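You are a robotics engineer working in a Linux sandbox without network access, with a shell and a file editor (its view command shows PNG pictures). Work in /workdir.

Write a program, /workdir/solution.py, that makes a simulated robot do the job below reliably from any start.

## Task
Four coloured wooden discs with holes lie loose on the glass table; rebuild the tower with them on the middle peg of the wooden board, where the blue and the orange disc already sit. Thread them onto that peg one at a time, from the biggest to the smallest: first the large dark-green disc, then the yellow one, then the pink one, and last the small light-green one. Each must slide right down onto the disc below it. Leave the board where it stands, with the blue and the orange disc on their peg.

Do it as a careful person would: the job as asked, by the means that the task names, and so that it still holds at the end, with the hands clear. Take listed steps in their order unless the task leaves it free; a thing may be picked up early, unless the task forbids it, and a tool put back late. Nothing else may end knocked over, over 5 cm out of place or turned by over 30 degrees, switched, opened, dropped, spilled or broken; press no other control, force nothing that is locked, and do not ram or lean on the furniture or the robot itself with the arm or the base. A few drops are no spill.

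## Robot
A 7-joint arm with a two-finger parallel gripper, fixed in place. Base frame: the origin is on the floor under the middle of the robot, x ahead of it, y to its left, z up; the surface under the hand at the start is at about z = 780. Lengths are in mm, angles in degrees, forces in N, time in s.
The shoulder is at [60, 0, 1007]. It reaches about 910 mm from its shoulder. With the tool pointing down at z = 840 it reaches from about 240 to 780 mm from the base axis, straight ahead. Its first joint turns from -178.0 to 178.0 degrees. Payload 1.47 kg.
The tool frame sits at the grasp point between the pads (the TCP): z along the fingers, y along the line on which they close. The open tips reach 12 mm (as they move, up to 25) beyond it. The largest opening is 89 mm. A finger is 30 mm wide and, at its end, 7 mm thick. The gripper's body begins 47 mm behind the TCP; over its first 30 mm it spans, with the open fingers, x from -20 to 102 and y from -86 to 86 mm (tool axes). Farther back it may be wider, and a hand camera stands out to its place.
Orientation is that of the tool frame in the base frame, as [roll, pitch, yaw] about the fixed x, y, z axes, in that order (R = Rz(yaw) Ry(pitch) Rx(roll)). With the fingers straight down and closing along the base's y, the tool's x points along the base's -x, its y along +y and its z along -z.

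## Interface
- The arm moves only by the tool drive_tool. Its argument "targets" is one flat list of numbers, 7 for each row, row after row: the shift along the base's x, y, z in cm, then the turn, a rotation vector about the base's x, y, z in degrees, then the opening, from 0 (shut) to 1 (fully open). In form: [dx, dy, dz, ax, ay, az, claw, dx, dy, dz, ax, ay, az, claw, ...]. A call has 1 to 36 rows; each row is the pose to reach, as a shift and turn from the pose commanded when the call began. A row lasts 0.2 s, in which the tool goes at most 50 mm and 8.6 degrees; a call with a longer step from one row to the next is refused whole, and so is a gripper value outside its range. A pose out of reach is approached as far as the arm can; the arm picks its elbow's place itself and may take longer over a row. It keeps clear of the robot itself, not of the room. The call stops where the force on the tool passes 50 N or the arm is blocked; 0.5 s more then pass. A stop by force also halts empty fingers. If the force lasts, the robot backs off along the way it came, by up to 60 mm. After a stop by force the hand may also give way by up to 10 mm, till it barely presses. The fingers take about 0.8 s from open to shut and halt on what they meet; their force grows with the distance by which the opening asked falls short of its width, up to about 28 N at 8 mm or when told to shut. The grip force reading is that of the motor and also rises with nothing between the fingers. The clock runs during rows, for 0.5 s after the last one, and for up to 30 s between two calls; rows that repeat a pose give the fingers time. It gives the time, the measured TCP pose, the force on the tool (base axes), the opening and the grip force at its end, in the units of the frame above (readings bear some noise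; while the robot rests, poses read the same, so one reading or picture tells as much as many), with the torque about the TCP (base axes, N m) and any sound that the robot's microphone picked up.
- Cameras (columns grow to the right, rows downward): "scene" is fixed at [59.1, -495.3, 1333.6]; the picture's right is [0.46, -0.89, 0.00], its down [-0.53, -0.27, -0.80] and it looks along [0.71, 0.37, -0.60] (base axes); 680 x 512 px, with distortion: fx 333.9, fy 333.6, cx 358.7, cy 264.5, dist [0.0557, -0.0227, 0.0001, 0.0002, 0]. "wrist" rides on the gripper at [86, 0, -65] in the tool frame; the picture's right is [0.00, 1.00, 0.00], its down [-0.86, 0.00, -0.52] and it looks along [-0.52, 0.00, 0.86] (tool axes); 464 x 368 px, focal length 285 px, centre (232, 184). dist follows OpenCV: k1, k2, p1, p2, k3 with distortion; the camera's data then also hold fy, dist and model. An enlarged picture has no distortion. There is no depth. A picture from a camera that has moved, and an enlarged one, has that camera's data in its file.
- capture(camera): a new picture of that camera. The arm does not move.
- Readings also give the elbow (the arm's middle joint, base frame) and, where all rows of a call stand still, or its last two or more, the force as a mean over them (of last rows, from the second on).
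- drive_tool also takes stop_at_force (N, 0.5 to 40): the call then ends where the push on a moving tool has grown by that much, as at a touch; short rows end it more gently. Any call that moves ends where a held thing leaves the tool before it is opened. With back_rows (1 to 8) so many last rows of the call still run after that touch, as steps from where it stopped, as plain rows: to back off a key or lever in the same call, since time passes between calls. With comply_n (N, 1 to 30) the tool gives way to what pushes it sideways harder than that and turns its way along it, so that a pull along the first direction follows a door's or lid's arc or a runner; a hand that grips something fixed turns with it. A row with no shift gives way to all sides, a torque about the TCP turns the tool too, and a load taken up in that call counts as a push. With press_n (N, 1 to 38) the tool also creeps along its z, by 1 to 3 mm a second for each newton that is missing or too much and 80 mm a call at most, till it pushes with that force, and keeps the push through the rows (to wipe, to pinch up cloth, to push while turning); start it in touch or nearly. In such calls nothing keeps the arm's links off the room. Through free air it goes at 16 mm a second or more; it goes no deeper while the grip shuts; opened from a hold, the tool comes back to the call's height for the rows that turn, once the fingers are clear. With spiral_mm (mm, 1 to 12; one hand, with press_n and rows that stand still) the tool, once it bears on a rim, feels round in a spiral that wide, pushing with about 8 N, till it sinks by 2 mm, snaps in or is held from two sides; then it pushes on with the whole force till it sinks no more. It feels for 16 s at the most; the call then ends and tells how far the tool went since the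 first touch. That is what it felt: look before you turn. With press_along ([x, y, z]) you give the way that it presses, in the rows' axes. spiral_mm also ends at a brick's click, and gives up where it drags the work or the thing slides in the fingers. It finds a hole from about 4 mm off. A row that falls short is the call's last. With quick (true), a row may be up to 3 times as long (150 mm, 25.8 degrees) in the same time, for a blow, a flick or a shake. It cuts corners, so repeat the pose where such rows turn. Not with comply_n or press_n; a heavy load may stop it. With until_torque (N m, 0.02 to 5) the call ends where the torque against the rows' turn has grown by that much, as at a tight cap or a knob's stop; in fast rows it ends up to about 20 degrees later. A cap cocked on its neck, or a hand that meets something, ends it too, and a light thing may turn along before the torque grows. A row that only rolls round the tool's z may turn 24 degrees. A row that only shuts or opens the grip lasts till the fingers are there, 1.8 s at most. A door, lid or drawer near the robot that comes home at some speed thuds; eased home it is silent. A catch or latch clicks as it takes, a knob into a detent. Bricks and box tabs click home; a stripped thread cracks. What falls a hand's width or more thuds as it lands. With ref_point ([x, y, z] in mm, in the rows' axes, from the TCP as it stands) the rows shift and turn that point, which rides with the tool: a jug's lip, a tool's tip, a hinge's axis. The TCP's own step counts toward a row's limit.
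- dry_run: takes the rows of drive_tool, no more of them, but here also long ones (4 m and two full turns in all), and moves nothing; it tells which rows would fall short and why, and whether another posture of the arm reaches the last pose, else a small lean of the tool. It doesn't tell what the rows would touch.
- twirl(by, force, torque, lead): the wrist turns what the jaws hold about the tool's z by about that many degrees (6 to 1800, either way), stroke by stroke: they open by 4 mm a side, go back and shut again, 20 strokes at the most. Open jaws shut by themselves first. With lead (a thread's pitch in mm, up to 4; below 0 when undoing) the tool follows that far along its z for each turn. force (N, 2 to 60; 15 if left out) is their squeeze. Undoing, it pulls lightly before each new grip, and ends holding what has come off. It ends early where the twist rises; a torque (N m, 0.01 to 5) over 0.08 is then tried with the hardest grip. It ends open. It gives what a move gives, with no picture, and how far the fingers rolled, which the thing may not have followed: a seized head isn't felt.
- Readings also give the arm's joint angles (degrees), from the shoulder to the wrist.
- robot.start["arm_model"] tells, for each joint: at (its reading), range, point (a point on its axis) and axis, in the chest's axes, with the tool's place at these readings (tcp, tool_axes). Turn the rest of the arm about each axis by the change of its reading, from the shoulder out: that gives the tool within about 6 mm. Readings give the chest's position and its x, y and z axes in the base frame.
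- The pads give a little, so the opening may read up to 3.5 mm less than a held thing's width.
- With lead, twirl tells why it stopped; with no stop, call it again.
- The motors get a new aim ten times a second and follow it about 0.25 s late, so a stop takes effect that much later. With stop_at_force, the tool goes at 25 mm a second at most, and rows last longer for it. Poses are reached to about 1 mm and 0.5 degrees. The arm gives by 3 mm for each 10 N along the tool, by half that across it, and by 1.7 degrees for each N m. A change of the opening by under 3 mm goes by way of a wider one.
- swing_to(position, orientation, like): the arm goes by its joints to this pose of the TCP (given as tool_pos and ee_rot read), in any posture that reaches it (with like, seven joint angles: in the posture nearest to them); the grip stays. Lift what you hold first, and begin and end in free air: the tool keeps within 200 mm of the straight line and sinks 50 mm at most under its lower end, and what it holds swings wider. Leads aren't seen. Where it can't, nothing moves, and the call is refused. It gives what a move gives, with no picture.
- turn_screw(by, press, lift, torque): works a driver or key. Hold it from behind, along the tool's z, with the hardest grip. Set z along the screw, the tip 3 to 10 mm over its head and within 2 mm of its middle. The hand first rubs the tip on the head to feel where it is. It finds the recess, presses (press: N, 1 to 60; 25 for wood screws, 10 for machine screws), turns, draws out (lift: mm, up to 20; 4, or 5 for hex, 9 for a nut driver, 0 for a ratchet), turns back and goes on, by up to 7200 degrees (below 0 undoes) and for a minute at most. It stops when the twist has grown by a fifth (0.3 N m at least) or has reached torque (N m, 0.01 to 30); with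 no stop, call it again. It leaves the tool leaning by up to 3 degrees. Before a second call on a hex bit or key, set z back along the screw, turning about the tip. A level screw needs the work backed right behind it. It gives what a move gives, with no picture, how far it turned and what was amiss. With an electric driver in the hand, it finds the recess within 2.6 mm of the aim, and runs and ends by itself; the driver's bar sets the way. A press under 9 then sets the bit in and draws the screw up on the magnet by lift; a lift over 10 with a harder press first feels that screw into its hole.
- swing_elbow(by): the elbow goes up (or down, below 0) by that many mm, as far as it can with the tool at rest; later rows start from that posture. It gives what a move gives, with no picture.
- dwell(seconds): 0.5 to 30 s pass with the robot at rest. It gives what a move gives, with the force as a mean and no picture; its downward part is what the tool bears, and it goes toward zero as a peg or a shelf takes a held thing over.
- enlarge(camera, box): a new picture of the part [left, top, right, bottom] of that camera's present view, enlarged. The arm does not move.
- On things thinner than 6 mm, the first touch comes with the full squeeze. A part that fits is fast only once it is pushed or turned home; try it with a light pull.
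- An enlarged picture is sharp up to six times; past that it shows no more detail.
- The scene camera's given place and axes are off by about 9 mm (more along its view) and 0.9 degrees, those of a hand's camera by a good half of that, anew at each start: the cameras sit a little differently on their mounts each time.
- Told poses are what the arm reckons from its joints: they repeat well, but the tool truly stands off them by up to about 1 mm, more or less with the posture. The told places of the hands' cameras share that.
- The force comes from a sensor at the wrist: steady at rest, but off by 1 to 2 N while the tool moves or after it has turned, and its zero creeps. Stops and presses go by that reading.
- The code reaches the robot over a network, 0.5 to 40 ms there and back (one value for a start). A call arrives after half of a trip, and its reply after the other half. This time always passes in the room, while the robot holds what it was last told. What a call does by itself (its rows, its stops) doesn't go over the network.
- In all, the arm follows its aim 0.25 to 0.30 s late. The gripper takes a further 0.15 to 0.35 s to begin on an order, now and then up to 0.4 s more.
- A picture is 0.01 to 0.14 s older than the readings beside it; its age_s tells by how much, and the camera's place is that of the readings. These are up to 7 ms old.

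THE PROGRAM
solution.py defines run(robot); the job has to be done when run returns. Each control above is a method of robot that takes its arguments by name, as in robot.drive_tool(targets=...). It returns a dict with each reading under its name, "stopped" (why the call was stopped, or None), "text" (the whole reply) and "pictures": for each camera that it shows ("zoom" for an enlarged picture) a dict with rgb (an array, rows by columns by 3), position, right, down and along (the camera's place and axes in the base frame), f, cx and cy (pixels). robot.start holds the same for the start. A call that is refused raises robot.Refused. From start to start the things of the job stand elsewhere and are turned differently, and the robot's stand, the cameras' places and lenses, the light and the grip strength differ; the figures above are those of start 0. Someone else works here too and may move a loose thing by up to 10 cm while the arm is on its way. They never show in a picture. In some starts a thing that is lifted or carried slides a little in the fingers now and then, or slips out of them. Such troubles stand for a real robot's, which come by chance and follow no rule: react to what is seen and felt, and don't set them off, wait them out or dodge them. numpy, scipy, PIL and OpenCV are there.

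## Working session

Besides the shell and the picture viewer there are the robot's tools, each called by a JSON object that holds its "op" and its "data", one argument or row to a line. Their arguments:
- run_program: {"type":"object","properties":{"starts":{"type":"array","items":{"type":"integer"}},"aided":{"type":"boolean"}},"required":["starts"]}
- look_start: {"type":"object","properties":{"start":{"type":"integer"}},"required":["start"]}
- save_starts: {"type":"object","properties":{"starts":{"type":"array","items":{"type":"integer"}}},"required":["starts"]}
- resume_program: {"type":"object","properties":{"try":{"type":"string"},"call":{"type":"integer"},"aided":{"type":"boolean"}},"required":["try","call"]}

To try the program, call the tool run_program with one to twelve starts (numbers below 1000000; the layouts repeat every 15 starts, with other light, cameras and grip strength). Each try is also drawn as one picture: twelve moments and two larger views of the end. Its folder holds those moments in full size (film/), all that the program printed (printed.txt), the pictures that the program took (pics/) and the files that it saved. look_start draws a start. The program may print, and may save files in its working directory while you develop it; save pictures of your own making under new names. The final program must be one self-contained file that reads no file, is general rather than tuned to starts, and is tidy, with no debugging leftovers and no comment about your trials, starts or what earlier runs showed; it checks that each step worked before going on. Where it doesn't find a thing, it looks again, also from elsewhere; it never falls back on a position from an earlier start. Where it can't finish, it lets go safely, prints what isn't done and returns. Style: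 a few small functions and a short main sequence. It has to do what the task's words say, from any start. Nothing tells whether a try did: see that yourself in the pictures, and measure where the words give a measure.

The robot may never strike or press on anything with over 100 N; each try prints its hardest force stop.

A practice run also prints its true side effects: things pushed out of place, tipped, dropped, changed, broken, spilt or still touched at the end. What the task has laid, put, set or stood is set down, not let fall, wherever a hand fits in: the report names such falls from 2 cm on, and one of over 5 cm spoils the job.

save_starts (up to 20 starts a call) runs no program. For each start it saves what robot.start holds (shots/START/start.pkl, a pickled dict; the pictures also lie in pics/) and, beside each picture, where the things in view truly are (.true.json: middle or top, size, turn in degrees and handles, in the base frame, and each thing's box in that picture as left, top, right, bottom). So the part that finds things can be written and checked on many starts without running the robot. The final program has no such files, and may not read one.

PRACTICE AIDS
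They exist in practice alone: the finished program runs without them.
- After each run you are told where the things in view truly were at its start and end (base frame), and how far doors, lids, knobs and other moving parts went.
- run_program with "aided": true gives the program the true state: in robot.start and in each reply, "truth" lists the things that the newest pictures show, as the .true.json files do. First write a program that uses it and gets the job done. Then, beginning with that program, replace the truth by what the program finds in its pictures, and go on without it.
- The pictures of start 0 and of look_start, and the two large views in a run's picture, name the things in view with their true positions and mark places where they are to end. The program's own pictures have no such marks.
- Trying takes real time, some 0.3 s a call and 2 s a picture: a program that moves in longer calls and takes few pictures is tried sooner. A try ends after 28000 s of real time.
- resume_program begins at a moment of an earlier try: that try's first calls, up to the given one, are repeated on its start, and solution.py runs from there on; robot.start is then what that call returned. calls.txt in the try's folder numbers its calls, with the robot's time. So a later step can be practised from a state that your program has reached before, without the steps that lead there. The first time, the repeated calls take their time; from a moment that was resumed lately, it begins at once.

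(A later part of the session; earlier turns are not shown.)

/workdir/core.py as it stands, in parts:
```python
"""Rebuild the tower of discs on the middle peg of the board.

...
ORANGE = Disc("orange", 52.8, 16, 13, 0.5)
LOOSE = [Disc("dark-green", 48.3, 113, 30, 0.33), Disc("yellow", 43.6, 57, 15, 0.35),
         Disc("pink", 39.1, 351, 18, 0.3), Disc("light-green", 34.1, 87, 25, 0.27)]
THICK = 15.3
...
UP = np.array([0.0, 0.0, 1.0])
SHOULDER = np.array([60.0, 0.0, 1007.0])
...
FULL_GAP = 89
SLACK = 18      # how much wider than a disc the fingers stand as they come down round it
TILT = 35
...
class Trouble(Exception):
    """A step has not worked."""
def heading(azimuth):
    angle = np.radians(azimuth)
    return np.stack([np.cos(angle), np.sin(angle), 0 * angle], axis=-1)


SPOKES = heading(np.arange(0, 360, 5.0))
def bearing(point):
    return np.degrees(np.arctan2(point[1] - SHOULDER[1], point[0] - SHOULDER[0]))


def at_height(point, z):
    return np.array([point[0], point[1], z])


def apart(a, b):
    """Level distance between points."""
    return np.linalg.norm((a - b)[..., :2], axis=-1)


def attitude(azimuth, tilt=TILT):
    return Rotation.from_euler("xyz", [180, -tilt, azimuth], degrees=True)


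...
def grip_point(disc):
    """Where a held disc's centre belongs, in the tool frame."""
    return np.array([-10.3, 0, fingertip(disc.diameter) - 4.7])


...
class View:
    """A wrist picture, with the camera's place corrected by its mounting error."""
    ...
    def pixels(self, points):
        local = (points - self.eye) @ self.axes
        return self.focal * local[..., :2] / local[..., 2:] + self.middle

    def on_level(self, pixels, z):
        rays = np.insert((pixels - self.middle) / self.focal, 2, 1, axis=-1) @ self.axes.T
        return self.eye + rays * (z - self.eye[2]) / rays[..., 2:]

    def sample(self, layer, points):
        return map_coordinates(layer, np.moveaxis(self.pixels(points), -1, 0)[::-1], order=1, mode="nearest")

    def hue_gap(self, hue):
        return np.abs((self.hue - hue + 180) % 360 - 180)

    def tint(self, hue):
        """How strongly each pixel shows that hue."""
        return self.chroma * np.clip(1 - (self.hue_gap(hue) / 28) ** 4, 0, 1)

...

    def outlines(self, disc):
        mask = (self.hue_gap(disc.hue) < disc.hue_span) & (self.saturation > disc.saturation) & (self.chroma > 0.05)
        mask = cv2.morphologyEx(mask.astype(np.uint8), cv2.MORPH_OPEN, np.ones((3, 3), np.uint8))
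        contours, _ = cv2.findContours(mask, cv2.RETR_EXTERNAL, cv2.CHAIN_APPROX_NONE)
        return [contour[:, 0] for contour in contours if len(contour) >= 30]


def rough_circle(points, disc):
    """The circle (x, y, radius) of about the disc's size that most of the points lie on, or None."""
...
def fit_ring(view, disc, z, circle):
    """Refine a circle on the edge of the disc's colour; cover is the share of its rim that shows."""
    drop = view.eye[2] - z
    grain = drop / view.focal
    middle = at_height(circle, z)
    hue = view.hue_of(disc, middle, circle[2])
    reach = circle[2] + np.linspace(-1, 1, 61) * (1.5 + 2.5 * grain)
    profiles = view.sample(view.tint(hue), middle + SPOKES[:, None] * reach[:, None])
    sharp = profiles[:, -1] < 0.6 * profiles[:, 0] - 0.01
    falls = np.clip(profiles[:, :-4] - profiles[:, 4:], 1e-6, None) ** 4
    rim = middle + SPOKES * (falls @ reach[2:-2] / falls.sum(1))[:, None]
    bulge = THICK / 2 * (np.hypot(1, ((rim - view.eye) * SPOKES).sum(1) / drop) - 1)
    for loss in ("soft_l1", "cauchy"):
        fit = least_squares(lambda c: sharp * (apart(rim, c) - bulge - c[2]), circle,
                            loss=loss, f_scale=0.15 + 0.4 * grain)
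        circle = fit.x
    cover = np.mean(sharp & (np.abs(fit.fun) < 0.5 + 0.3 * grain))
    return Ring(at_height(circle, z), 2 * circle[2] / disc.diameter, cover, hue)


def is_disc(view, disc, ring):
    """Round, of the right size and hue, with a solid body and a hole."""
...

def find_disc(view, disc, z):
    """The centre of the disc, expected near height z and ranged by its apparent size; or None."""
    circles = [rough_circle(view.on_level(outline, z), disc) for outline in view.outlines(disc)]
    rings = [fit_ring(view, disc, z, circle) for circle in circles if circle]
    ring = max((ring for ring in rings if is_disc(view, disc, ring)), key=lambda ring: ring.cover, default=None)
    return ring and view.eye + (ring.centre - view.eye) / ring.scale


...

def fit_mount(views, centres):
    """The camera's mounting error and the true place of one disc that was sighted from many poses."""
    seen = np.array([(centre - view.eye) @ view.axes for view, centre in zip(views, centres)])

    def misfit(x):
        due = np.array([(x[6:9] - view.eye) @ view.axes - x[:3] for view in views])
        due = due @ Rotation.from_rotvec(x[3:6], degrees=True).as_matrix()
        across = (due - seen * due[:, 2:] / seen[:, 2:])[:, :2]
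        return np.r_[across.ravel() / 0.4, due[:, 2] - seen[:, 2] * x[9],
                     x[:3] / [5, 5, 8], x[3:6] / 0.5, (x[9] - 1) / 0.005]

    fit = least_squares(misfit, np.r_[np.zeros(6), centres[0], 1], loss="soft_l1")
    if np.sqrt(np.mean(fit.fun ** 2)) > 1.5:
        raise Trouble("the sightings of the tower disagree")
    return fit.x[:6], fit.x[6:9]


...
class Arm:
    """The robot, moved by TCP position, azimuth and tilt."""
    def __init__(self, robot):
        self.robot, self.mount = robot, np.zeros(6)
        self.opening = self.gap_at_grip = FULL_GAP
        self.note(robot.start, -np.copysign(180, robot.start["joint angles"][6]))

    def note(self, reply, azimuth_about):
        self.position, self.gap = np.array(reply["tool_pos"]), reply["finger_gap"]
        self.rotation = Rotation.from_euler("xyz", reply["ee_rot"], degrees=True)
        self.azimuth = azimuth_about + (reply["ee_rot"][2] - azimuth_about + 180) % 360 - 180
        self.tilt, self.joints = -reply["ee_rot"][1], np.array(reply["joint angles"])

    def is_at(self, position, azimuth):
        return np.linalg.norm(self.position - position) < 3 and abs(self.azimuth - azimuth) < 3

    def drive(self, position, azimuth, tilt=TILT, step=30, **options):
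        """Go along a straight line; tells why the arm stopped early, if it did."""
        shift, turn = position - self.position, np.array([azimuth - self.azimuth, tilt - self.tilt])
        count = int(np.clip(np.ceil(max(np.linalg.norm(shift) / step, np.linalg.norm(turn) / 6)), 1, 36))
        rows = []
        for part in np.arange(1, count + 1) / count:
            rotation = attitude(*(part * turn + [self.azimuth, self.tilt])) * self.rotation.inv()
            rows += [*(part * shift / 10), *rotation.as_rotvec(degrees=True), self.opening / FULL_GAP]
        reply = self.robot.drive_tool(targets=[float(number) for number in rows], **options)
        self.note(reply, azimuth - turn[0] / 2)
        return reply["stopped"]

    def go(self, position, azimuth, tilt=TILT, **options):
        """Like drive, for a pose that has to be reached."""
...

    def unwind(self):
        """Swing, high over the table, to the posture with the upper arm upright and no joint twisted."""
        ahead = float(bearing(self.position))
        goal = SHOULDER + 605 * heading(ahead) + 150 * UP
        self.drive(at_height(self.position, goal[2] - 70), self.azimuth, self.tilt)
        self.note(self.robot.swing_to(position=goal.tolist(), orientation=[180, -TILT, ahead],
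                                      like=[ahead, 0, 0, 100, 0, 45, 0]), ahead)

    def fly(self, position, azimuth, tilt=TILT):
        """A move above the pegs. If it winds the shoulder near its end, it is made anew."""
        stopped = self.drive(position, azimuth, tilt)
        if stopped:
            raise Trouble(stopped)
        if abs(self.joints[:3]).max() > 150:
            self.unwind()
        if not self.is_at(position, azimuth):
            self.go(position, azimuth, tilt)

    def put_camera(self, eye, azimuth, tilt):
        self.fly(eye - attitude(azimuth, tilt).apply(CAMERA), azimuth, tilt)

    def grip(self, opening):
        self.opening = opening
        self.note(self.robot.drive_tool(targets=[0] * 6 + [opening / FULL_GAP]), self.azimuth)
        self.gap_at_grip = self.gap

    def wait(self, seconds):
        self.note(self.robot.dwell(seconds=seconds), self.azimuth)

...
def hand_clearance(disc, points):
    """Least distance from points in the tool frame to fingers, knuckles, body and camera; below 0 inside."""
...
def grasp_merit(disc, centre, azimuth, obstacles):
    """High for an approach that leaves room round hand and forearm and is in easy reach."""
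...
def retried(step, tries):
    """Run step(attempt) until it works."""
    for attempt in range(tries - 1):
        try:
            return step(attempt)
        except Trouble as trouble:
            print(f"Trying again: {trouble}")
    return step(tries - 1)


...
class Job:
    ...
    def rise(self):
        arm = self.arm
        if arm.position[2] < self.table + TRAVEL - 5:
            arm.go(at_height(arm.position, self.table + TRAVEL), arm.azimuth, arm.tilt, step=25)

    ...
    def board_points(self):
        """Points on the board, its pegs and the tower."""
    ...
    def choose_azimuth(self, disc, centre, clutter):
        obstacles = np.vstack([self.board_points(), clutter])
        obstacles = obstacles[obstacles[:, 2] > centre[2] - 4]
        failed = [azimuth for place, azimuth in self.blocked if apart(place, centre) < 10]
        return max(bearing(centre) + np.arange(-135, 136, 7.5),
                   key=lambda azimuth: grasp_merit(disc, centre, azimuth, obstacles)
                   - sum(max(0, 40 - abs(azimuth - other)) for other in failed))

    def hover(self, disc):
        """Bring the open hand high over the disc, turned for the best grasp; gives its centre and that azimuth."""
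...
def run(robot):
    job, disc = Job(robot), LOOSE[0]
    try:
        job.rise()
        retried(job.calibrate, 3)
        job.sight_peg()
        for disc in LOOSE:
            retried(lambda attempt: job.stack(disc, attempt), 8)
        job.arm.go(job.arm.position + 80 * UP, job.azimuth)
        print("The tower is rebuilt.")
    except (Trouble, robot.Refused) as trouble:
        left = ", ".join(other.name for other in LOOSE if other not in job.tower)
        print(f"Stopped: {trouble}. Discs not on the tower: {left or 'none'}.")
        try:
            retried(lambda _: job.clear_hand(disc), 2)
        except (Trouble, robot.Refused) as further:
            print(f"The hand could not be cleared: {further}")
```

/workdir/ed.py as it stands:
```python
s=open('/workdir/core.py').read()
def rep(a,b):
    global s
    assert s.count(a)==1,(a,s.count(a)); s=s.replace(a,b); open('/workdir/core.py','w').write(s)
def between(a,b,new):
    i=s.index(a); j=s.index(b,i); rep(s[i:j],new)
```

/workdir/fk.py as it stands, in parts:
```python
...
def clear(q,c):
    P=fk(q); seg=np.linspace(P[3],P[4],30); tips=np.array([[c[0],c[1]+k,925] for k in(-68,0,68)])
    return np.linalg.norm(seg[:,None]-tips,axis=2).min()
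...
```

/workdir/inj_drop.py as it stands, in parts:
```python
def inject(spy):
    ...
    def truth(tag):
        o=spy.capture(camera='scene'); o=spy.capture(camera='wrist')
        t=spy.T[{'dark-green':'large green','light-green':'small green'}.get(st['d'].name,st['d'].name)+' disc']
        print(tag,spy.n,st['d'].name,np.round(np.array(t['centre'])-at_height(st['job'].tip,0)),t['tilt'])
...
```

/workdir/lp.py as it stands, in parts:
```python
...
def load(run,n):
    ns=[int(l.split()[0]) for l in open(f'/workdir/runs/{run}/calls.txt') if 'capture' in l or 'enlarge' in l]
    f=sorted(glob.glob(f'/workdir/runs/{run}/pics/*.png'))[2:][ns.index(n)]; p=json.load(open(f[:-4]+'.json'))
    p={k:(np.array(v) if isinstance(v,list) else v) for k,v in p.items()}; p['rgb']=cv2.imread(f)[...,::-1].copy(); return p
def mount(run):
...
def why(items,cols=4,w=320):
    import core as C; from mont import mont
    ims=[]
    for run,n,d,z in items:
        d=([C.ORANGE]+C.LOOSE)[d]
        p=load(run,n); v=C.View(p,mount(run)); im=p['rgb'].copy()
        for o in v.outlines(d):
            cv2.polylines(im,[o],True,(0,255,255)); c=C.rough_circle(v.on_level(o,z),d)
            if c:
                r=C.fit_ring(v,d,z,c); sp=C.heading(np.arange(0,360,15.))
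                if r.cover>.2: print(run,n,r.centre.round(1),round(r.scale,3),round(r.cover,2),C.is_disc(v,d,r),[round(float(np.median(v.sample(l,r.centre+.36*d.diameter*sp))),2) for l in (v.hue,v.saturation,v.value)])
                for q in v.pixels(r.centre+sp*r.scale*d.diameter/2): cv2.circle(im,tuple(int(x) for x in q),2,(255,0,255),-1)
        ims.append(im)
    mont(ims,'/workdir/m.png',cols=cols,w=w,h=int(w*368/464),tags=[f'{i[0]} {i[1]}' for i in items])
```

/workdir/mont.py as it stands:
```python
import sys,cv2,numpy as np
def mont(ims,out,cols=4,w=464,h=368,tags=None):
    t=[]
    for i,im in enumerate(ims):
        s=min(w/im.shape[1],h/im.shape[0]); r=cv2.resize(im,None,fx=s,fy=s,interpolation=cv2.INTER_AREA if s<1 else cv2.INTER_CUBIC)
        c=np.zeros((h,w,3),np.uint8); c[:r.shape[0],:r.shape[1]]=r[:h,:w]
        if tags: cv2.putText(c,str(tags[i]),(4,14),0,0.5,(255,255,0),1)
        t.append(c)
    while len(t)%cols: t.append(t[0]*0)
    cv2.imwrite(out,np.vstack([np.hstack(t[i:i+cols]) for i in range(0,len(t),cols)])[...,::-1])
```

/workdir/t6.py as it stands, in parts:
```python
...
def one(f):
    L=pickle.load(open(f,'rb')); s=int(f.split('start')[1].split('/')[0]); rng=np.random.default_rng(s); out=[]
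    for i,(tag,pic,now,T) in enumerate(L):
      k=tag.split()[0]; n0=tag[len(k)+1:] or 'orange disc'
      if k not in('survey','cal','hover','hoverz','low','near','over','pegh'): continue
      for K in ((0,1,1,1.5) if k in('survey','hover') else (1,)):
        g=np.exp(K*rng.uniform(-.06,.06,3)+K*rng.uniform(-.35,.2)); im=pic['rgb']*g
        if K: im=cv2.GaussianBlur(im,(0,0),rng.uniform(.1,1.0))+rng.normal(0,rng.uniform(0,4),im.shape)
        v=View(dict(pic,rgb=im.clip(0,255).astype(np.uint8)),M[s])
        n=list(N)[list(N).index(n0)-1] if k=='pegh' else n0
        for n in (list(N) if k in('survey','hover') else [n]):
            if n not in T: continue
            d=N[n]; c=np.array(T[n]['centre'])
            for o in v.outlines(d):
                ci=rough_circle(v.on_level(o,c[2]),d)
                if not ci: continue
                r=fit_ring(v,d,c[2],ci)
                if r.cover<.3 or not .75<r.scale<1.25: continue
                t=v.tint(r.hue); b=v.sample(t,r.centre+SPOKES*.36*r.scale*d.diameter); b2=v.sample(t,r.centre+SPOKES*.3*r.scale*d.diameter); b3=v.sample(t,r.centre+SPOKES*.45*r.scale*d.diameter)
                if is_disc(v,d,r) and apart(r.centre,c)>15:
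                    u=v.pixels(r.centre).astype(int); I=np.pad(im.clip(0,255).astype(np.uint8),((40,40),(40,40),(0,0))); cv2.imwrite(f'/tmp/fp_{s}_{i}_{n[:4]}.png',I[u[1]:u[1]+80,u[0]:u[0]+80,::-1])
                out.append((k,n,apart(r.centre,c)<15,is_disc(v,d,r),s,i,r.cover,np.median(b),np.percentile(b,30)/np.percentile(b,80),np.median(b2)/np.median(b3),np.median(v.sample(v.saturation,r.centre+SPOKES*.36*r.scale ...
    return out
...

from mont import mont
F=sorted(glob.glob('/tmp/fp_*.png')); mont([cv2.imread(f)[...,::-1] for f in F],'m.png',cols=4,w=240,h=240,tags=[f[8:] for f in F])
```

```bash
cd /workdir && python - <<'E'
from ed import *
between('    def unwind(self):','    def put_camera(','''    def unwind(self):
        """Go high up, where the upper arm stands upright, and swing from there to an untwisted posture."""
        ahead = float(np.clip(bearing(self.position) - 20 * np.sign(self.joints[0]), -20, 40))
        self.go(SHOULDER + 590 * heading(ahead) + 160 * UP, ahead)
        goal = SHOULDER + 490 * heading(ahead) + 200 * UP
        self.note(self.robot.swing_to(position=goal.tolist(), orientation=[180, -TILT, ahead],
                                      like=[ahead, -22, 0, 115, 0, 52, 0]), ahead)

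    def fly(self, position, azimuth, tilt=TILT):
        """A move above the pegs. If it twists the shoulder near its end, it is made anew."""
        stopped = self.drive(position, azimuth, tilt)
        if stopped:
            raise Trouble(stopped)
        if abs(self.joints[:3]).max() > 150:
            self.unwind()
        if not self.is_at(position, azimuth):
            self.go(position, azimuth, tilt)

''')
between('        """Go along a straight line;','        reply = self.robot.drive_tool(targets=[float','''        """Go there, curving round the robot; tells why the arm stopped early, if it did."""
        turn = np.array([azimuth - self.azimuth, tilt - self.tilt])
        sweep = Rotation.from_rotvec((bearing(position) - bearing(self.position)) * UP, degrees=True)
        start, end = self.position - SHOULDER, sweep.inv().apply(position - SHOULDER)
        count = np.ceil(max(np.linalg.norm(position - self.position) / step, np.linalg.norm(turn) / 6)).clip(1, 36)
        rows = []
        for part in np.arange(1, count + 1) / count:
            shift = (sweep ** part).apply(start + part * (end - start)) - start
            rotation = attitude(*(part * turn + [self.azimuth, self.tilt])) * self.rotation.inv()
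            rows += [*shift / 10, *rotation.as_rotvec(degrees=True), self.opening / FULL_GAP]
''')
import json,glob
L=[]
for s in range(15):
    T={}
    for f in glob.glob(f'shots/{s}/**/*.true.json',recursive=True):
        j=json.load(open(f)); j=j if isinstance(j,list) else j.get('things',j)
        for t in j: T[t['name']]=t
    L.append([T['middle peg']['top'][:2]]+[T[n+' disc']['centre'][:2] for n in ('large green','yellow','pink','small green')])
open('lay.py','w').write('LAY='+repr(L)+'\n'); print(L[:2])
import scipy; print(scipy.__version__)
E
cat > exp.py <<'E'

def run(robot):
  job=Job(robot); arm=job.arm; job.rise(); un=Arm.unwind; fl=Arm.fly; ev=[]; tag=['']
  def u(self): ev.append(tag[0]); un(self); abs(self.joints[2])>30 and ev.append(f'!{self.joints[:3].round()}')
  Arm.unwind=u
  for lift in (0,1):
    def f(self,*a):
        if lift: self.note(robot.swing_elbow(by=300),self.azimuth)
        fl(self,*a)
        if abs(self.joints[1])>90: ev.append(f'J2{tag[0]}')
    Arm.fly=f; out=[]
    for i,l in enumerate(LAY):
      try:
        un(arm); ev.clear(); c=at_height(l[0],815); job.tip=at_height(c,925); job.azimuth=-2; job.tower=[ORANGE]; ahead=bearing(c)-15; tag[0]='c'
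        for angle, offset, height, turn, tilt in ((90, 150, 400, 0, TILT), (-90, 150, 400, 0, TILT),(0, 0, 275, -70, TILT), (0, 0, 275, 0, TILT), (0, 0, 275, 90, TILT),(45, 85, 245, 45, 0), (-35, 85, 245, -35, 0)):
            arm.put_camera(c + offset * heading(ahead + angle) + height * UP, ahead + turn, tilt)
        peg=at_height(c-45*heading(-2),978); arm.fly(peg,-2)
        for d,p in zip(LOOSE,l[1:]):
            tag[0]=d.name[0]
            if d.name=='pink':
                for r,h,a in ((460,450,15),(640,380,15),(460,450,50)): arm.put_camera(at_height(SHOULDER+r*heading(a),780+h),a,31)
            p=at_height(p,788); az=job.choose_azimuth(d,p,np.empty((0,3))); arm.fly(at_height(p,978),az)
            arm.drive(at_height(p,960),az,step=.5); job.rise(); tag[0]=d.name[0].upper()
            arm.fly(peg,-2); arm.drive(at_height(c,961),-2,step=1); arm.drive(peg,-2); job.tower.append(d)
      except (Trouble,robot.Refused) as e: ev.append(f'FAIL {tag[0]} {str(e)[:20]} {arm.joints.round()}')
      out.append(f'{i}:'+','.join(ev))
    print(lift,*out)
E
cat core.py lay.py exp.py > solution.py
```

```text
[[[521.0, 125.0], [632.0, -117.0], [348.0, 40.0], [507.0, 522.0], [478.0, 399.0]], [[571.0, 75.0], [689.0, -178.0], [494.0, -144.0], [567.0, 436.0], [399.0, 296.0]]]
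1.16.1
```

{"op": "resume_program", "data": {
  "try": "008_start164",
  "call": 107
}}

```text
start 164: the program ran to its end; ended at 149 s after 30 calls; force stops 0; side effects: none; picture: runs/016_start164/film.png
truly, at the start (base frame, mm): large green disc middle [610.0, 25.0, 788.0], turned 109.0 degrees; middle peg top [471.0, 175.0, 792.0], turned -92.0 degrees; yellow disc middle [394.0, -85.0, 788.0], turned -109.0 degrees; pink disc middle [459.0, 511.0, 788.0], turned -79.0 degrees; small green disc middle [311.0, 413.0, 788.0], turned -69.0 degrees; orange disc middle [472.0, 176.0, 815.0], turned -73.0 degrees; blue disc middle [471.0, 175.0, 800.0], turned -90.0 degrees; wooden peg board middle [471.0, 175.0, 852.0], turned -92.0 degrees
truly, at the end (base frame, mm): large green disc middle [471.0, 177.0, 831.0], turned 74.0 degrees; middle peg top [472.0, 176.0, 792.0], turned -92.0 degrees; yellow disc middle [472.0, 176.0, 846.0], turned 171.0 degrees; pink disc middle [473.0, 175.0, 861.0], turned -88.0 degrees; small green disc middle [311.0, 413.0, 788.0], turned -69.0 degrees; orange disc middle [473.0, 176.0, 815.0], turned -73.0 degrees; blue disc middle [472.0, 175.0, 800.0], turned -90.0 degrees; wooden peg board middle [472.0, 176.0, 852.0], turned -92.0 degrees; terminal cover middle [603.0, 417.0, 816.0], turned to -0.0 degrees (shut 0.0, open 85.0); red stop button middle [631.0, 523.0, 869.0], slid to 0.0 (shut 0.0, open 4.0); power unit middle [673.0, 464.0, 818.0], turned -90.0 degrees; black capacitor middle [735.0, 508.0, 863.0], turned -90.0 degrees; mains cord middle [723.0, 79.0, 783.0]
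truly, parts that move: terminal cover turns from 0 (shut) to 85 (open) degrees: -0 at the start, -0 to -0 on the way, -0 at the end; red stop button slides from 0 (shut) to 4 (open) mm: 0 at the start, 0 to 0 on the way, 0 at the end
 29.   26.],FAIL  row 1 steps farther  [ 175.   41. -126.  151.   20.   29.   26.],FAIL  row 1 steps farther  [ 175.   41. -126.  151.   20.   29.   26.],FAIL  row 1 steps farther  [ 175.   41. -126.  151.   20.   29.   26.],FAIL  row 1 steps farther  [ 175.   41. -126.  151.   20.   29.   26.],FAIL  row 1 steps farther  [ 175.   41. -126.  151.   20.   29.   26.] 14:FAIL  row 1 steps farther  [ 175.   41. -126.  151.   20.   29.   26.],FAIL  row 1 steps farther  [ 175.   41. -126.  151.   20.   29.   26.],FAIL  row 1 steps farther  [ 175.   41. -126.  151.   20.   29.   26.],FAIL  row 1 steps farther  [ 175.   41. -126.  151.   20.   29.   26.],FAIL  row 1 steps farther  [ 175.   41. -126.  151.   20.   29.   26.],FAIL  row 1 steps farther  [ 175.   41. -126.  151.   20.   29.   26.],FAIL  row 1 steps farther  [ 175.   41. -126.  151.   20.   29.   26.],FAIL  row 1 steps farther  [ 175.   41. -126.  151.   20.   29.   26.],FAIL  row 1 steps farther  [ 175.   41. -126.  151.   20.   29.   26.],FAIL  row 1 steps farther  [ 175.   41. -126.  151.   20.   29.   26.],FAIL  row 1 steps farther  [ 175.   41. -126.  151.   20.   29.   26.],FAIL  row 1 steps farther  [ 175.   41. -126.  151.   20.   29.   26.],FAIL  row 1 steps farther  [ 175.   41. -126.  151.   20.   29.   26.],FAIL  row 1 steps farther  [ 175.   41. -126.  151.   20.   29.   26.],FAIL  row 1 steps farther  [ 175.   41. -126.  151.   20.   29.   26.],FAIL  row 1 steps farther  [ 175.   41. -126.  151.   20.   29.   26.],FAIL  row 1 steps farther  [ 175.   41. -126.  151.   20.   29.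   26.],FAIL  row 1 steps farther  [ 175.   41. -126.  151.   20.   29.   26.],FAIL  row 1 steps farther  [ 175.   41. -126.  151.   20.   29.   26.],FAIL  row 1 steps farther  [ 175.   41. -126.  151.   20.   29.   26.],FAIL  row 1 steps farther  [ 175.   41. -126.  151.   20.   29.   26.],FAIL  row 1 steps farther  [ 175.   41. -126.  151.   20.   29.   26.],FAIL  row 1 steps farther  [ 175.   41. -126.  151.   20.   29.   26.],FAIL  row 1 steps farther  [ 175.   41. -126.  151.   20.   29.   26.],FAIL  row 1 steps farther  [ 175.   41. -126.  151.   20.   29.   26.],FAIL  row 1 steps farther  [ 175.   41. -126.  151.   20.   29.   26.],FAIL  row 1 steps farther  [ 175.   41. -126.  151.   20.   29.   26.],FAIL  row 1 steps farther  [ 175.   41. -126.  151.   20.   29.   26.],FAIL  row 1 steps farther  [ 175.   41. -126.  151.   20.   29.   26.],FAIL  row 1 steps farther  [ 175.   41. -126.  151.   20.   29.   26.]
```

```bash
cd /workdir && python - <<'E'
from ed import *
rep('''-np.copysign(180, robot.start["joint angles"][6]))''','''bearing(robot.start["tool_pos"]) - robot.start["joint angles"][6])''')
E
sed -i 's/un(arm); ev.clear();/ev.clear(); un(arm);/' exp.py; cat core.py lay.py exp.py > solution.py
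```

```text
(no output)
```

{"op": "resume_program", "data": {
  "try": "008_start164",
  "call": 107
}}

```text
start 164: the program ran to its end; ended at 4426 s after 1441 calls; force stops 0; side effects: none; picture: runs/017_start164/film.png
truly, at the start (base frame, mm): large green disc middle [610.0, 25.0, 788.0], turned 109.0 degrees; middle peg top [471.0, 175.0, 792.0], turned -92.0 degrees; yellow disc middle [394.0, -85.0, 788.0], turned -109.0 degrees; pink disc middle [459.0, 511.0, 788.0], turned -79.0 degrees; small green disc middle [311.0, 413.0, 788.0], turned -69.0 degrees; orange disc middle [472.0, 176.0, 815.0], turned -73.0 degrees; blue disc middle [471.0, 175.0, 800.0], turned -90.0 degrees; wooden peg board middle [471.0, 175.0, 852.0], turned -92.0 degrees
truly, at the end (base frame, mm): large green disc middle [471.0, 177.0, 831.0], turned 74.0 degrees; middle peg top [472.0, 176.0, 792.0], turned -92.0 degrees; yellow disc middle [472.0, 176.0, 846.0], turned 171.0 degrees; pink disc middle [473.0, 175.0, 861.0], turned -88.0 degrees; small green disc middle [311.0, 413.0, 788.0], turned -69.0 degrees; orange disc middle [473.0, 176.0, 815.0], turned -73.0 degrees; blue disc middle [472.0, 175.0, 800.0], turned -90.0 degrees; wooden peg board middle [472.0, 176.0, 852.0], turned -92.0 degrees; terminal cover middle [603.0, 417.0, 816.0], turned to -0.0 degrees (shut 0.0, open 85.0); mains cord middle [723.0, 79.0, 783.0]; red stop button middle [631.0, 523.0, 869.0], slid to 0.0 (shut 0.0, open 4.0); power unit middle [673.0, 464.0, 818.0], turned -90.0 degrees
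truly, parts that move: terminal cover turns from 0 (shut) to 85 (open) degrees: -0 at the start, -0 to -0 on the way, -0 at the end; red stop button slides from 0 (shut) to 4 (open) mm: 0 at the start, 0 to 0 on the way, 0 at the end; servo flange turns from 0 (shut) to 360 (open) degrees: 0 at the start, 0 to 0 on the way, 0 at the end; laptop lid turns from 0 (shut) to 135 (open) degrees: 115.4 at the start, 115.4 to 115.4 on the way, 115.4 at the end
0 0:P 1:c 2:P 3:P 4: 5:P 6:P 7:P 8:p 9:P 10: 11: 12: 13: 14:
1 0: 1:c 2: 3: 4: 5:y 6: 7:y 8:y 9: 10:c 11: 12:y 13: 14:
```

```bash
cd /workdir && export OMP_NUM_THREADS=1; python - <<'E'
from ed import *
rep('''    def is_at(self''','''    def command(self, control, azimuth_about, **arguments):
        """Make one call of the robot; tells why the arm stopped early, if it did."""
        try:
            reply = control(**arguments)
        except self.robot.Refused as refusal:
            raise Trouble(refusal) from refusal
        self.note(reply, azimuth_about)
        return reply["stopped"]

    def is_at(self''')
between('''        reply = self.robot.drive_tool(targets=[float''','''    def go(''','''        return self.command(self.robot.drive_tool, azimuth - turn[0] / 2, targets=list(map(float, rows)), **options)

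''')
rep('''        self.note(self.robot.swing_to(position=goal.tolist(), orientation=[180, -TILT, ahead],
                                      like=[ahead, -22, 0, 115, 0, 52, 0]), ahead)''','''        self.command(self.robot.swing_to, ahead, position=goal.tolist(), orientation=[180, -TILT, ahead],
                     like=[ahead, -22, 0, 115, 0, 52, 0])''')
rep('''        """A move above the pegs. If it twists the shoulder near its end, it is made anew."""
''','''        """A move above the pegs, elbow on top. If it twists the shoulder near its end, it is made anew."""
        if apart(self.position, position) > 100:
            self.command(self.robot.swing_elbow, self.azimuth, by=300)
''')
rep('''        self.note(self.robot.drive_tool(targets=[0] * 6 + [opening / FULL_GAP]), self.azimuth)''','''        self.command(self.robot.drive_tool, self.azimuth, targets=[0] * 6 + [opening / FULL_GAP])''')
rep('''        self.note(self.robot.dwell(seconds=seconds), self.azimuth)''','''        self.command(self.robot.dwell, self.azimuth, seconds=seconds)''')
rep('except (Trouble, robot.Refused) as trouble','except Trouble as trouble')
rep('except (Trouble, robot.Refused) as further','except Trouble as further')
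E
cat > reg.py <<'E'
from core import *
import glob,json,sys,collections,lp
from multiprocessing import Pool
cv2.setNumThreads(1); D={d.name:d for d in [ORANGE]+LOOSE}; K=float(sys.argv[1])
def one(r):
    r=r.split('/')[1]; out=[]; m=lp.mount(r); cal=True; rng=np.random.default_rng(1); tip=None
    for l in open(f'runs/{r}/dbg.txt'):
        w=l.split()
        if w[0]=='M': gap=float(l.split(' J ')[0].split()[-1]); continue
        if w[0]!='V': continue
        if w[2]=='fit_mount': cal=False; tip=np.array(eval(l.split('fit_mount')[1])[6:])
        if w[2]!='find_disc' or cal: continue
        p=lp.load(r,int(w[1])); d=D[w[3]]; old=eval(' '.join(w[4:]))
        if p['f']<330: continue
        if K:
            g=np.exp(K*rng.uniform(-.06,.06,3)+K*rng.uniform(-.35,.2)); im=cv2.GaussianBlur(p['rgb']*g,(0,0),rng.uniform(.1,1.0)); p['rgb']=(im+rng.normal(0,rng.uniform(0,4),im.shape)).clip(0,255).astype(np.uint8)
        v=View(p,m); seat=tip[2]+THICK*list(D).index(d.name)
        ontower=apart(v.on_level(np.array([232,184.]),seat),tip)<15 and v.eye[2]>1075
        z=seat if ontower or old is None else old[2]
        e=find_disc(v,d,z); k='tower' if ontower else 'held' if z>900 else 'table'
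        if e is None: out.append(('bad',(r,w[1],d.name,k,old))); continue
        cov=max(g.cover for g in [fit_ring(v,d,z,c) for c in [rough_circle(v.on_level(o,z),d) for o in (v.outlines(d,z) if View.outlines.__code__.co_argcount>2 else v.outlines(d))] if c] if is_disc(v,d,g))
        out.append(((k,d.name),[apart(e,np.array(old if old else e)),e[2]-z,cov]))
        if abs(e[2]-z)>8: out.append(('bad',(r,w[1],d.name,k,(e[2]-z).round())))
    return out
S=collections.defaultdict(list)
for o in Pool(2).map(one,sum([sorted(glob.glob(f'runs/{a}_*')) for a in sys.argv[2:]],[])):
    for k,v in o: S[k].append(v)
B=S.pop('bad',[]); print(len(B),'bad')
for b in B[:12]: print(*b)
for k in sorted(S): a=np.array(S[k]); print(*k,len(a),f'dxy<{a[:,0].max():.1f} z {a[:,1].min():.1f}..{a[:,1].max():.1f} cover>{a[:,2].min():.2f}')
E
time python reg.py 0 008 013
python - <<'E'
from ed import *
rep('''    profiles = view.sample(view.tint(hue), middle + SPOKES[:, None] * reach[:, None])
''','''    profiles = np.minimum.accumulate(view.sample(view.tint(hue), middle + SPOKES[:, None] * reach[:, None]), axis=1)
''')
between('    def outlines(self, disc):','        contours, _ =','''    def outlines(self, disc, z):
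        """Outlines, on the level z, of the patches of the disc's colour that are more than slivers."""
        mask = (self.hue_gap(disc.hue) < disc.hue_span) & (self.saturation > disc.saturation) & (self.chroma > 0.05)
        sliver = 2 * max(1, round(self.focal / (self.eye[2] - z))) + 1
        mask = cv2.morphologyEx(mask.astype(np.uint8), cv2.MORPH_OPEN, np.ones((sliver, sliver), np.uint8))
''')
rep('return [contour[:, 0] for contour','return [self.on_level(contour[:, 0], z) for contour')
rep('rough_circle(view.on_level(outline, z), disc) for outline in view.outlines(disc)]','rough_circle(outline, disc) for outline in view.outlines(disc, z)]')
E
python reg.py 0 008 013
```

```text
15 bad
008_start151 71 yellow tower None
008_start161 123 light-green tower 8.0
008_start164 112 light-green tower None
008_start164 118 light-green tower None
008_start164 124 light-green tower None
008_start164 130 light-green tower None
008_start164 136 light-green tower None
008_start164 142 light-green tower None
008_start164 148 light-green tower None
013_start1201 125 light-green tower None
013_start1201 128 light-green tower None
013_start1201 153 light-green tower None
held dark-green 47 dxy<0.1 z -0.0..0.2 cover>0.56
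held light-green 39 dxy<0.0 z -0.1..0.0 cover>0.64
held pink 41 dxy<0.0 z -0.1..0.0 cover>0.72
held yellow 53 dxy<0.0 z -0.0..0.0 cover>0.51
table dark-green 58 dxy<0.0 z -0.0..0.0 cover>1.00
table light-green 41 dxy<0.0 z -0.0..0.0 cover>0.90
table orange 8 dxy<0.0 z -0.0..0.0 cover>1.00
table pink 55 dxy<0.0 z -0.0..0.0 cover>0.78
table yellow 58 dxy<0.0 z -0.0..0.0 cover>1.00
tower dark-green 40 dxy<0.0 z -4.3..-1.8 cover>1.00
tower light-green 18 dxy<0.0 z -4.1..24.8 cover>0.46
tower orange 39 dxy<0.0 z -0.6..1.2 cover>0.86
tower pink 36 dxy<0.0 z -2.3..4.5 cover>0.79
tower yellow 38 dxy<0.0 z 1.0..7.1 cover>0.99
real	0m13.453s
user	0m23.101s
sys	0m0.511s
multiprocessing.pool.RemoteTraceback: 
"""
Traceback (most recent call last):
  File "/workdir/reg.py", line 22, in one
    cov=max(g.cover for g in [fit_ring(v,d,z,c) for c in [rough_circle(v.on_level(o,z),d) for o in (v.outlines(d,z) if View.outlines.__code__.co_argcount>2 else v.outlines(d))] if c] if is_disc(v,d,g))
                                                                       ~~~~~~~~~~^^^^^
  File "/workdir/core.py", line 95, in on_level
    rays = np.insert((pixels - self.middle) / self.focal, 2, 1, axis=-1) @ self.axes.T
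                      ~~~~~~~^~~~~~~~~~~~~
ValueError: operands could not be broadcast together with shapes (641,3) (2,) 
"""

The above exception was the direct cause of the following exception:

Traceback (most recent call last):
  File "/workdir/reg.py", line 27, in <module>
    for o in Pool(2).map(one,sum([sorted(glob.glob(f'runs/{a}_*')) for a in sys.argv[2:]],[])):
             ~~~~~~~~~~~^^^^^^^^^^^^^^^^^^^^^^^^^^^^^^^^^^^^^^^^^^^^^^^^^^^^^^^^^^^^^^^^^^^^^^
ValueError: operands could not be broadcast together with shapes (641,3) (2,) 
```

```bash
cd /workdir && export OMP_NUM_THREADS=1; python - <<'E'
s=open('reg.py').read()
s=s.replace("rough_circle(v.on_level(o,z),d) for o in (v.outlines(d,z) if View.outlines.__code__.co_argcount>2 else v.outlines(d))","rough_circle(o,d) for o in v.outlines(d,z)").replace("        if e is None: out","        if e is None and r=='008_start164' and d==LOOSE[3]: continue\n        if e is None: out")
open('reg.py','w').write(s)
s=open('lp.py').read()
s=s.replace("v.outlines(d):","v.outlines(d,z):").replace("cv2.polylines(im,[o],True","cv2.polylines(im,[v.pixels(o).round().astype(np.int32)],True").replace("C.rough_circle(v.on_level(o,z),d)","C.rough_circle(o,d)")
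open('lp.py','w').write(s)
s=open('t6.py').read().replace("v.outlines(d)","v.outlines(d,c[2])").replace("rough_circle(v.on_level(o,c[2]),d)","rough_circle(o,d)").split("from mont")[0]
open('t6.py','w').write(s)
E
python reg.py 0 008 013; python reg.py 1 006 008 011 013 | grep -v table; python aug.py 0; python aug.py 1 | head -4; python t6.py 2>/dev/null | grep False
```

```text
2 bad
008_start151 71 yellow tower None
013_start6706 71 yellow tower None
held dark-green 47 dxy<0.1 z -0.4..0.3 cover>0.58
held light-green 39 dxy<0.3 z -0.6..0.2 cover>0.72
held pink 41 dxy<0.3 z -0.3..0.1 cover>0.76
held yellow 53 dxy<0.7 z -0.8..0.1 cover>0.50
table dark-green 58 dxy<0.1 z -0.1..0.3 cover>1.00
table light-green 41 dxy<0.1 z -0.6..0.2 cover>0.89
table orange 8 dxy<0.0 z 0.0..0.1 cover>1.00
table pink 55 dxy<0.0 z -0.2..0.1 cover>0.78
table yellow 58 dxy<0.1 z -0.8..0.1 cover>1.00
tower dark-green 40 dxy<0.0 z -4.2..-1.6 cover>1.00
tower light-green 22 dxy<4.2 z -4.0..-1.3 cover>0.86
tower orange 39 dxy<0.0 z -0.6..1.2 cover>0.86
tower pink 36 dxy<0.2 z -2.3..4.6 cover>0.76
tower yellow 38 dxy<0.3 z 0.9..5.6 cover>0.96
3 bad
008_start151 71 yellow tower None
008_start154 115 light-green held -12.0
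013_start6706 71 yellow tower None
held dark-green 59 dxy<0.5 z -0.8..0.3 cover>0.57
held light-green 49 dxy<1.5 z -12.2..0.5 cover>0.65
held pink 51 dxy<0.2 z -0.4..0.3 cover>0.71
held yellow 64 dxy<1.0 z -2.1..0.5 cover>0.46
tower dark-green 50 dxy<0.0 z -4.3..-1.9 cover>1.00
tower light-green 27 dxy<4.2 z -4.1..-1.1 cover>0.85
tower orange 49 dxy<0.1 z -0.9..2.3 cover>0.86
tower pink 46 dxy<0.2 z -3.6..5.0 cover>0.79
tower yellow 48 dxy<0.3 z 0.9..5.5 cover>0.92
0 bad
cal | orange  xy<2.0 z -2.2..1.9
hover | large g xy<2.2 z -4.1..4.0 | pink di xy<2.5 z -0.1..10.7 | small g xy<1.8 z -2.9..4.8 | yellow  xy<2.9 z -3.4..1.4
hoverz | large g xy<2.0 z -1.1..1.1 | pink di xy<2.0 z -1.2..1.1 | small g xy<1.6 z -0.8..1.0 | yellow  xy<2.1 z -1.7..0.4
low | large g xy<1.9 z -0.8..0.9 | pink di xy<2.0 z -1.4..0.3 | small g xy<1.7 z -1.3..0.5 | yellow  xy<2.0 z -1.2..0.4
near | large g xy<2.2 z -2.7..0.5 | pink di xy<1.8 z -1.4..0.9 | small g xy<1.9 z -1.8..0.2 | yellow  xy<2.1 z -1.3..0.5
over | large g xy<2.2 z -3.1..0.1 | pink di xy<1.8 z -2.2..-0.2 | small g xy<2.2 z -1.9..-0.3 | yellow  xy<2.1 z -1.4..0.7
pegh | large g xy<1.9 z -6.9..-2.8 | orange  xy<2.1 z -2.2..0.6 | pink di xy<2.2 z -4.0..4.1 | yellow  xy<1.6 z 0.2..3.4
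survey | large g xy<6.2 z -9.3..11.9 | orange  xy<15.4 z -20.4..2.6 | pink di xy<22.4 z 0.8..30.7 | small g xy<15.7 z -24.8..13.6 | yellow  xy<7.8 z -16.2..15.2
tip | large g xy<2.1 z 0.0..0.0 | orange  xy<1.9 z 0.0..0.0 | pink di xy<2.1 z 0.0..0.0 | yellow  xy<1.8 z 0.0..0.0
0 bad
cal | orange  xy<2.0 z -2.0..2.4
hover | large g xy<2.0 z -2.2..4.2 | pink di xy<2.4 z 0.6..8.6 | small g xy<1.8 z -2.7..4.2 | yellow  xy<3.0 z -3.4..9.9
hoverz | large g xy<2.0 z -1.0..1.3 | pink di xy<2.1 z -1.2..1.3 | small g xy<1.6 z -1.2..0.7 | yellow  xy<2.1 z -1.8..0.5
```

```bash
cd /workdir && cat > moved.py <<'E'
import glob,sys,numpy as np
from lay import LAY
N=['dark-green','yellow','pink','light-green']
for f in sorted(glob.glob(sys.argv[1]+'/dbg.txt')):
    s=int(f.split('start')[1].split('/')[0]); L=LAY[s%15]; o=[]
    for l in open(f):
        w=l.split()
        if w[0]=='V' and w[2]=='find_disc' and w[3] in N and w[4]!='None':
            p=np.array(eval(' '.join(w[4:]))); d=np.linalg.norm(p[:2]-L[1+N.index(w[3])])
            if d>12 and p[2]<812: o.append((w[1],w[3],round(d)))
        if 'sound' in l or 'heard' in l: o.append(l.split('|')[1].strip()[-60:]+' @'+w[1])
    if o: print(f.split('/')[1],o[:6])
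E
python moved.py 'runs/00[68]_*'; python moved.py 'runs/01[13]_*'; python - <<'E'
from lp import *
from mont import mont
ims=[];tags=[]
for r,k in (('012_start152',8),('012_start153',4)):
    C=[(int(l.split()[0]),l.split()[-1]) for l in open(f'runs/{r}/calls.txt') if 'capture' in l or 'enlarge' in l]
    for n,_ in [c for c in C if c[0]>=39][:k]: ims.append(load(r,n)['rgb']); tags.append(f'{r[-3:]} {n}')
mont(ims,'m.png',cols=4,w=320,h=254,tags=tags)
E
```

```text
006_start112 [('61', 'dark-green', 247), ('71', 'dark-green', 246), ('81', 'dark-green', 249), ('91', 'dark-green', 247), ('101', 'dark-green', 246), ('112', 'dark-green', 271)]
008_start151 [('73', 'yellow', 27), ('74', 'yellow', 26), ('76', 'yellow', 27), ('77', 'yellow', 27), ('80', 'yellow', 27)]
008_start160 [('2', 'pink', 16)]
013_start7807 [('2', 'pink', 17)]
```

View /workdir/m.png

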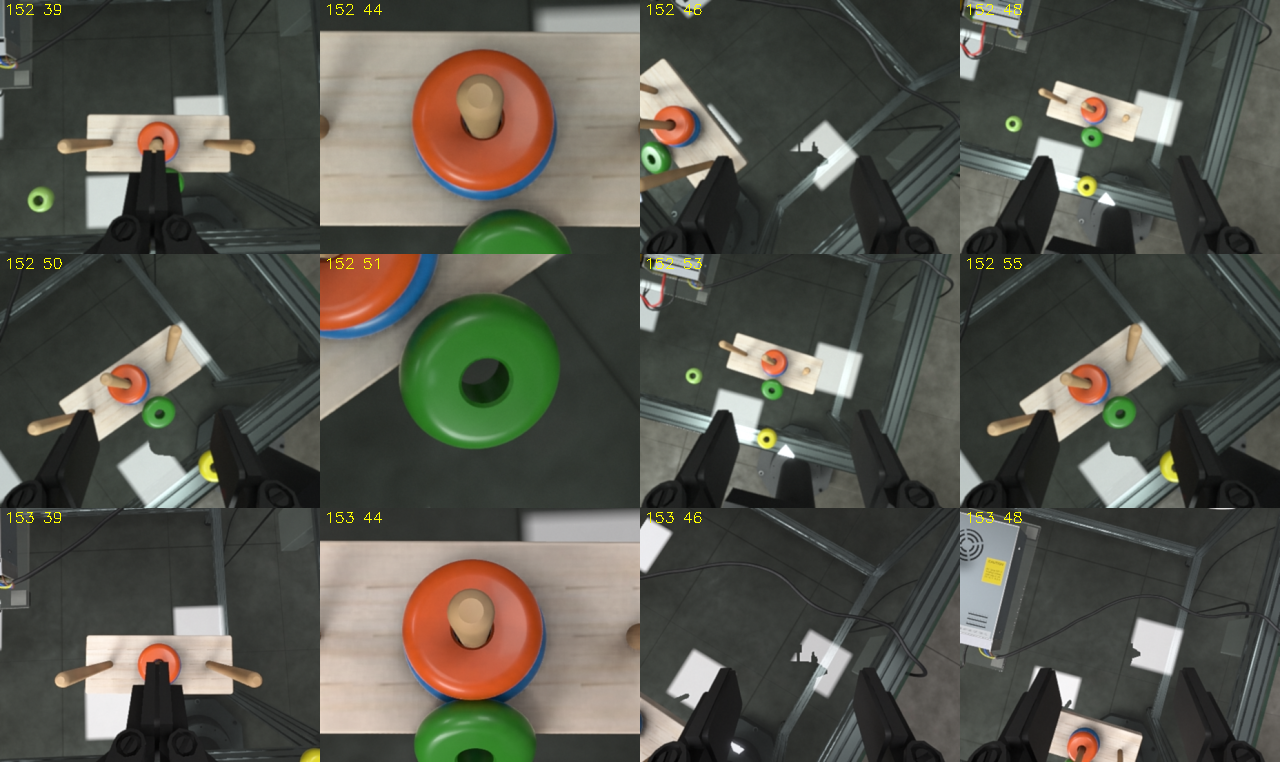

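```bash
cd /workdir && grep -B2 'stopped in row \(30\|27\|18\)' runs/012_start152/dbg.txt | cut -c1-125; python - <<'E'
from core import *
import core
j=Job.__new__(Job); j.table=780; j.tip=np.array([521,175,925.]); j.azimuth=-2; j.tower=[ORANGE]; j.blocked=[]
for c in ([467,165,794.],[478,177,799.],[521,220,800.],[575,175,794.],[521,290,794.]):
    c=np.array(c); ob=j.board_points(); ob=ob[ob[:,2]>c[2]-4]; d=LOOSE[0]
    print(c,[(int(a),round(hand_clearance(d,attitude(a).inv().apply(ob-c+attitude(a).apply(grip_point(d))))),round(grasp_merit(d,c,a,ob))) for a in range(-120,151,15)])
E
```

```text
V 113 find_disc dark-green [464.03, 167.61, 780.09]
M 114 125.0 [462.6, 168.9, 968.7] -37 [-0.2, 0.0, 0.1] 66.3 J 10 -14 25 137 -36 50 94 | 
M 115 131.7 [462.5, 169.7, 828.8] -38 [-0.3, 0.0, 0.1] 66.3 J 8 6 26 141 -63 41 124 | stopped in row 30: the force on the too
--
V 145 find_disc dark-green [465.36, 168.28, 785.54]
M 146 167.7 [465.3, 170.4, 967.6] -83 [0.3, 0.0, -0.2] 66.3 J 5 8 35 111 -33 85 133 | 
M 147 173.6 [465.9, 169.8, 846.9] -83 [-0.8, 0.1, 1.3] 66.3 J 8 20 31 118 -42 72 145 | stopped in row 27: the force on the to
--
V 154 find_disc dark-green [465.94, 166.12, 788.39]
M 155 183.9 [465.7, 163.3, 967.4] 67 [0.1, 0.4, 0.2] 66.3 J 72 -34 -57 146 -1 31 -53 | 
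M 156 188.1 [466.0, 164.3, 890.7] 68 [-0.5, 0.2, 0.5] 66.3 J 86 -30 -74 151 4 17 -62 | stopped in row 18: the force on the to
[467. 165. 794.] [(-120, -19, -32), (-105, -29, -67), (-90, -9, 18), (-75, -7, 28), (-60, -9, 20), (-45, -9, 21), (-30, -9, 17), (-15, -14, -7), (0, -10, 3), (15, -8, 9), (30, -11, -5), (45, -12, -8), (60, -7, 21), (75, -15, -7), (90, -14, -1), (105, -30, -66), (120, -20, -32), (135, -20, -35), (150, -29, -75)]
[478. 177. 799.] [(-120, -16, -16), (-105, -30, -67), (-90, -20, -26), (-75, -18, -18), (-60, -8, 22), (-45, -16, -8), (-30, -16, -6), (-15, -13, 1), (0, -6, 21), (15, -14, -10), (30, -17, -23), (45, -13, -6), (60, -10, 12), (75, -16, -9), (90, -24, -43), (105, -26, -51), (120, -18, -24), (135, -25, -57), (150, -25, -58)]
[521. 220. 800.] [(-120, -15, -19), (-105, -12, 3), (-90, -7, 23), (-75, -12, 5), (-60, -15, -5), (-45, -13, 3), (-30, -8, 23), (-15, -6, 35), (0, -8, 29), (15, -12, 11), (30, -16, -5), (45, -20, -20), (60, -23, -37), (75, -30, -68), (90, -7, 13), (105, -30, -81), (120, -23, -56), (135, -20, -37), (150, -16, -19)]
[575. 175. 794.] [(-120, -6, 1), (-105, -13, -14), (-90, -13, -13), (-75, -29, -74), (-60, -20, -34), (-45, -22, -38), (-30, -30, -65), (-15, -19, -18), (0, -12, 11), (15, -19, -19), (30, -28, -58), (45, -22, -40), (60, -20, -34), (75, -28, -70), (90, -9, 7), (105, -8, 11), (120, -6, 22), (135, -7, 22), (150, -15, -22)]
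[521. 290. 794.] [(-120, -18, -50), (-105, -16, -31), (-90, -7, 18), (-75, -13, 1), (-60, -18, -17), (-45, -13, 3), (-30, -5, 36), (-15, -3, 46), (0, -3, 47), (15, -8, 25), (30, -18, -11), (45, -20, -20), (60, -23, -36), (75, -29, -69), (90, -7, 8), (105, -29, -83), (120, -23, -58), (135, -20, -44), (150, -19, -34)]
```

```bash
cd /workdir && python - <<'E'
from ed import *
between('def hand_clearance(','    folded =','''def hand_clearance(gap, points):
    """Least distance from points in the tool frame to fingers, knuckles, body and camera; below 0 inside."""
    low = np.array([[-15, (gap - SLACK) / 2, -30], [-20, -99, -100], [-65, -99, -290], [60, -99, -130]])
    high = np.array([[15, gap / 2 + 10, 24], [20, gap / 2 + 42, -25], [45, 60, -75], [115, 40, -50]])
''')
between('def grasp_merit(','    wrist, lifted','''def approach_merit(centre, tool_point, gap, azimuth, obstacles):
    """High where bringing that point of the hand to the centre leaves room and is in easy reach."""
    rotation = attitude(azimuth)
    position = centre - rotation.apply(tool_point)
    hand = hand_clearance(gap, rotation.inv().apply(obstacles - position))
''')
between('    def choose_azimuth(','    def hover(','''    def choose_azimuth(self, centre, tool_point, gap, clutter=()):
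        obstacles = np.vstack([self.board_points(), *clutter])
        obstacles = obstacles[obstacles[:, 2] > centre[2] - 4]
        failed = [azimuth for place, azimuth in self.blocked if apart(place, centre) < 10]
        return max(bearing(centre) + np.arange(-135, 136, 7.5),
                   key=lambda azimuth: approach_merit(centre, tool_point, gap, azimuth, obstacles)
                   - sum(max(0, 40 - abs(azimuth - other)) for other in failed))

''')
from core import *
j=Job.__new__(Job); j.table=780; j.azimuth=-2; j.tower=[ORANGE]; j.blocked=[]; d=LOOSE[0]
for tip in ([471,175,925.],):
  j.tip=np.array(tip)
  for nm,tp,gap,z,X in (('grasp',grip_point(d),66,788,(-100,-85,-70,0,70,85,100)),('drag',np.array([-15,0,24.3]),0,803,(-70,-55,-42,0,42,55,70))):
    print(nm)
    for x in X:
        r=[]
        for y in (-150,-130,-110,-68,-34,0,34,68,110,130,150):
            c=at_height(j.tip+x*heading(-2)+y*heading(88),z); a=j.choose_azimuth(c,tp,gap); ob=j.board_points(); ob=ob[ob[:,2]>z-4]
            r.append(f'{a:5.0f}/{hand_clearance(gap,attitude(a).inv().apply(ob-c+attitude(a).apply(tp))):<3.0f}')
        print(f'{x:4}',*r)
E
```

```text
grasp
-100   110/32    114/24    133/21    -93/15    -72/13    -83/15    -93/17    -29/20    -18/39    -16/43     -6/40 
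 -85   132/24    121/11    132/8     -94/2     -59/2     -24/9     -27/8     -23/9     -26/26    -25/32    -15/32 
 -70    95/22     83/10    139/-3    -87/-6    -37/-3    -40/-3    -21/1     -17/0     -28/13    -41/25    -39/31 
   0    86/14     89/-2    144/-10    90/-12    -4/-11   -14/-12   -11/-11    -7/-12   -11/-6    -91/-2    -82/13 
  70   108/33    133/25    142/13    147/-3    151/-1    155/-1    158/1     161/-0    -52/-3    -28/4     -34/15 
  85    93/30    132/32    142/20    147/5     151/7     154/8     150/7     153/8     -46/8     -51/11    -42/24 
 100    40/30     35/24    142/31     79/16     98/14    139/15    134/14    -80/16    -69/17    -60/24    -43/30 
drag
 -70   102/44    106/41    101/33    -72/21    -75/12    -70/20    -36/16    -77/22    -95/27    -41/28      6/47 
 -55   102/31    113/31    108/21    -73/7     -46/8     -71/7     -37/9     -86/9     -29/11     10/28     12/49 
 -42   117/32    127/27    123/14     84/-1    -46/2     -72/-5    -38/3     -87/-1     30/13      9/25     19/32 
   0    86/19     89/8      84/-4     90/-7     -4/-5    -29/-7     -3/-5    -30/-8     -3/-2    -16/16    -22/32 
  42    56/35     51/27     53/14     96/-1    137/3    -114/-6    145/2    -100/-2    -58/14    -56/26    -32/30 
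  55    48/46     58/34     68/22     95/9     144/9    -115/6     144/9    -100/9     -74/21    -57/30    -18/30 
  70    40/45     50/32     75/33    102/22    151/16    110/20    143/16    109/21    -75/29    -51/30    -19/34 
```

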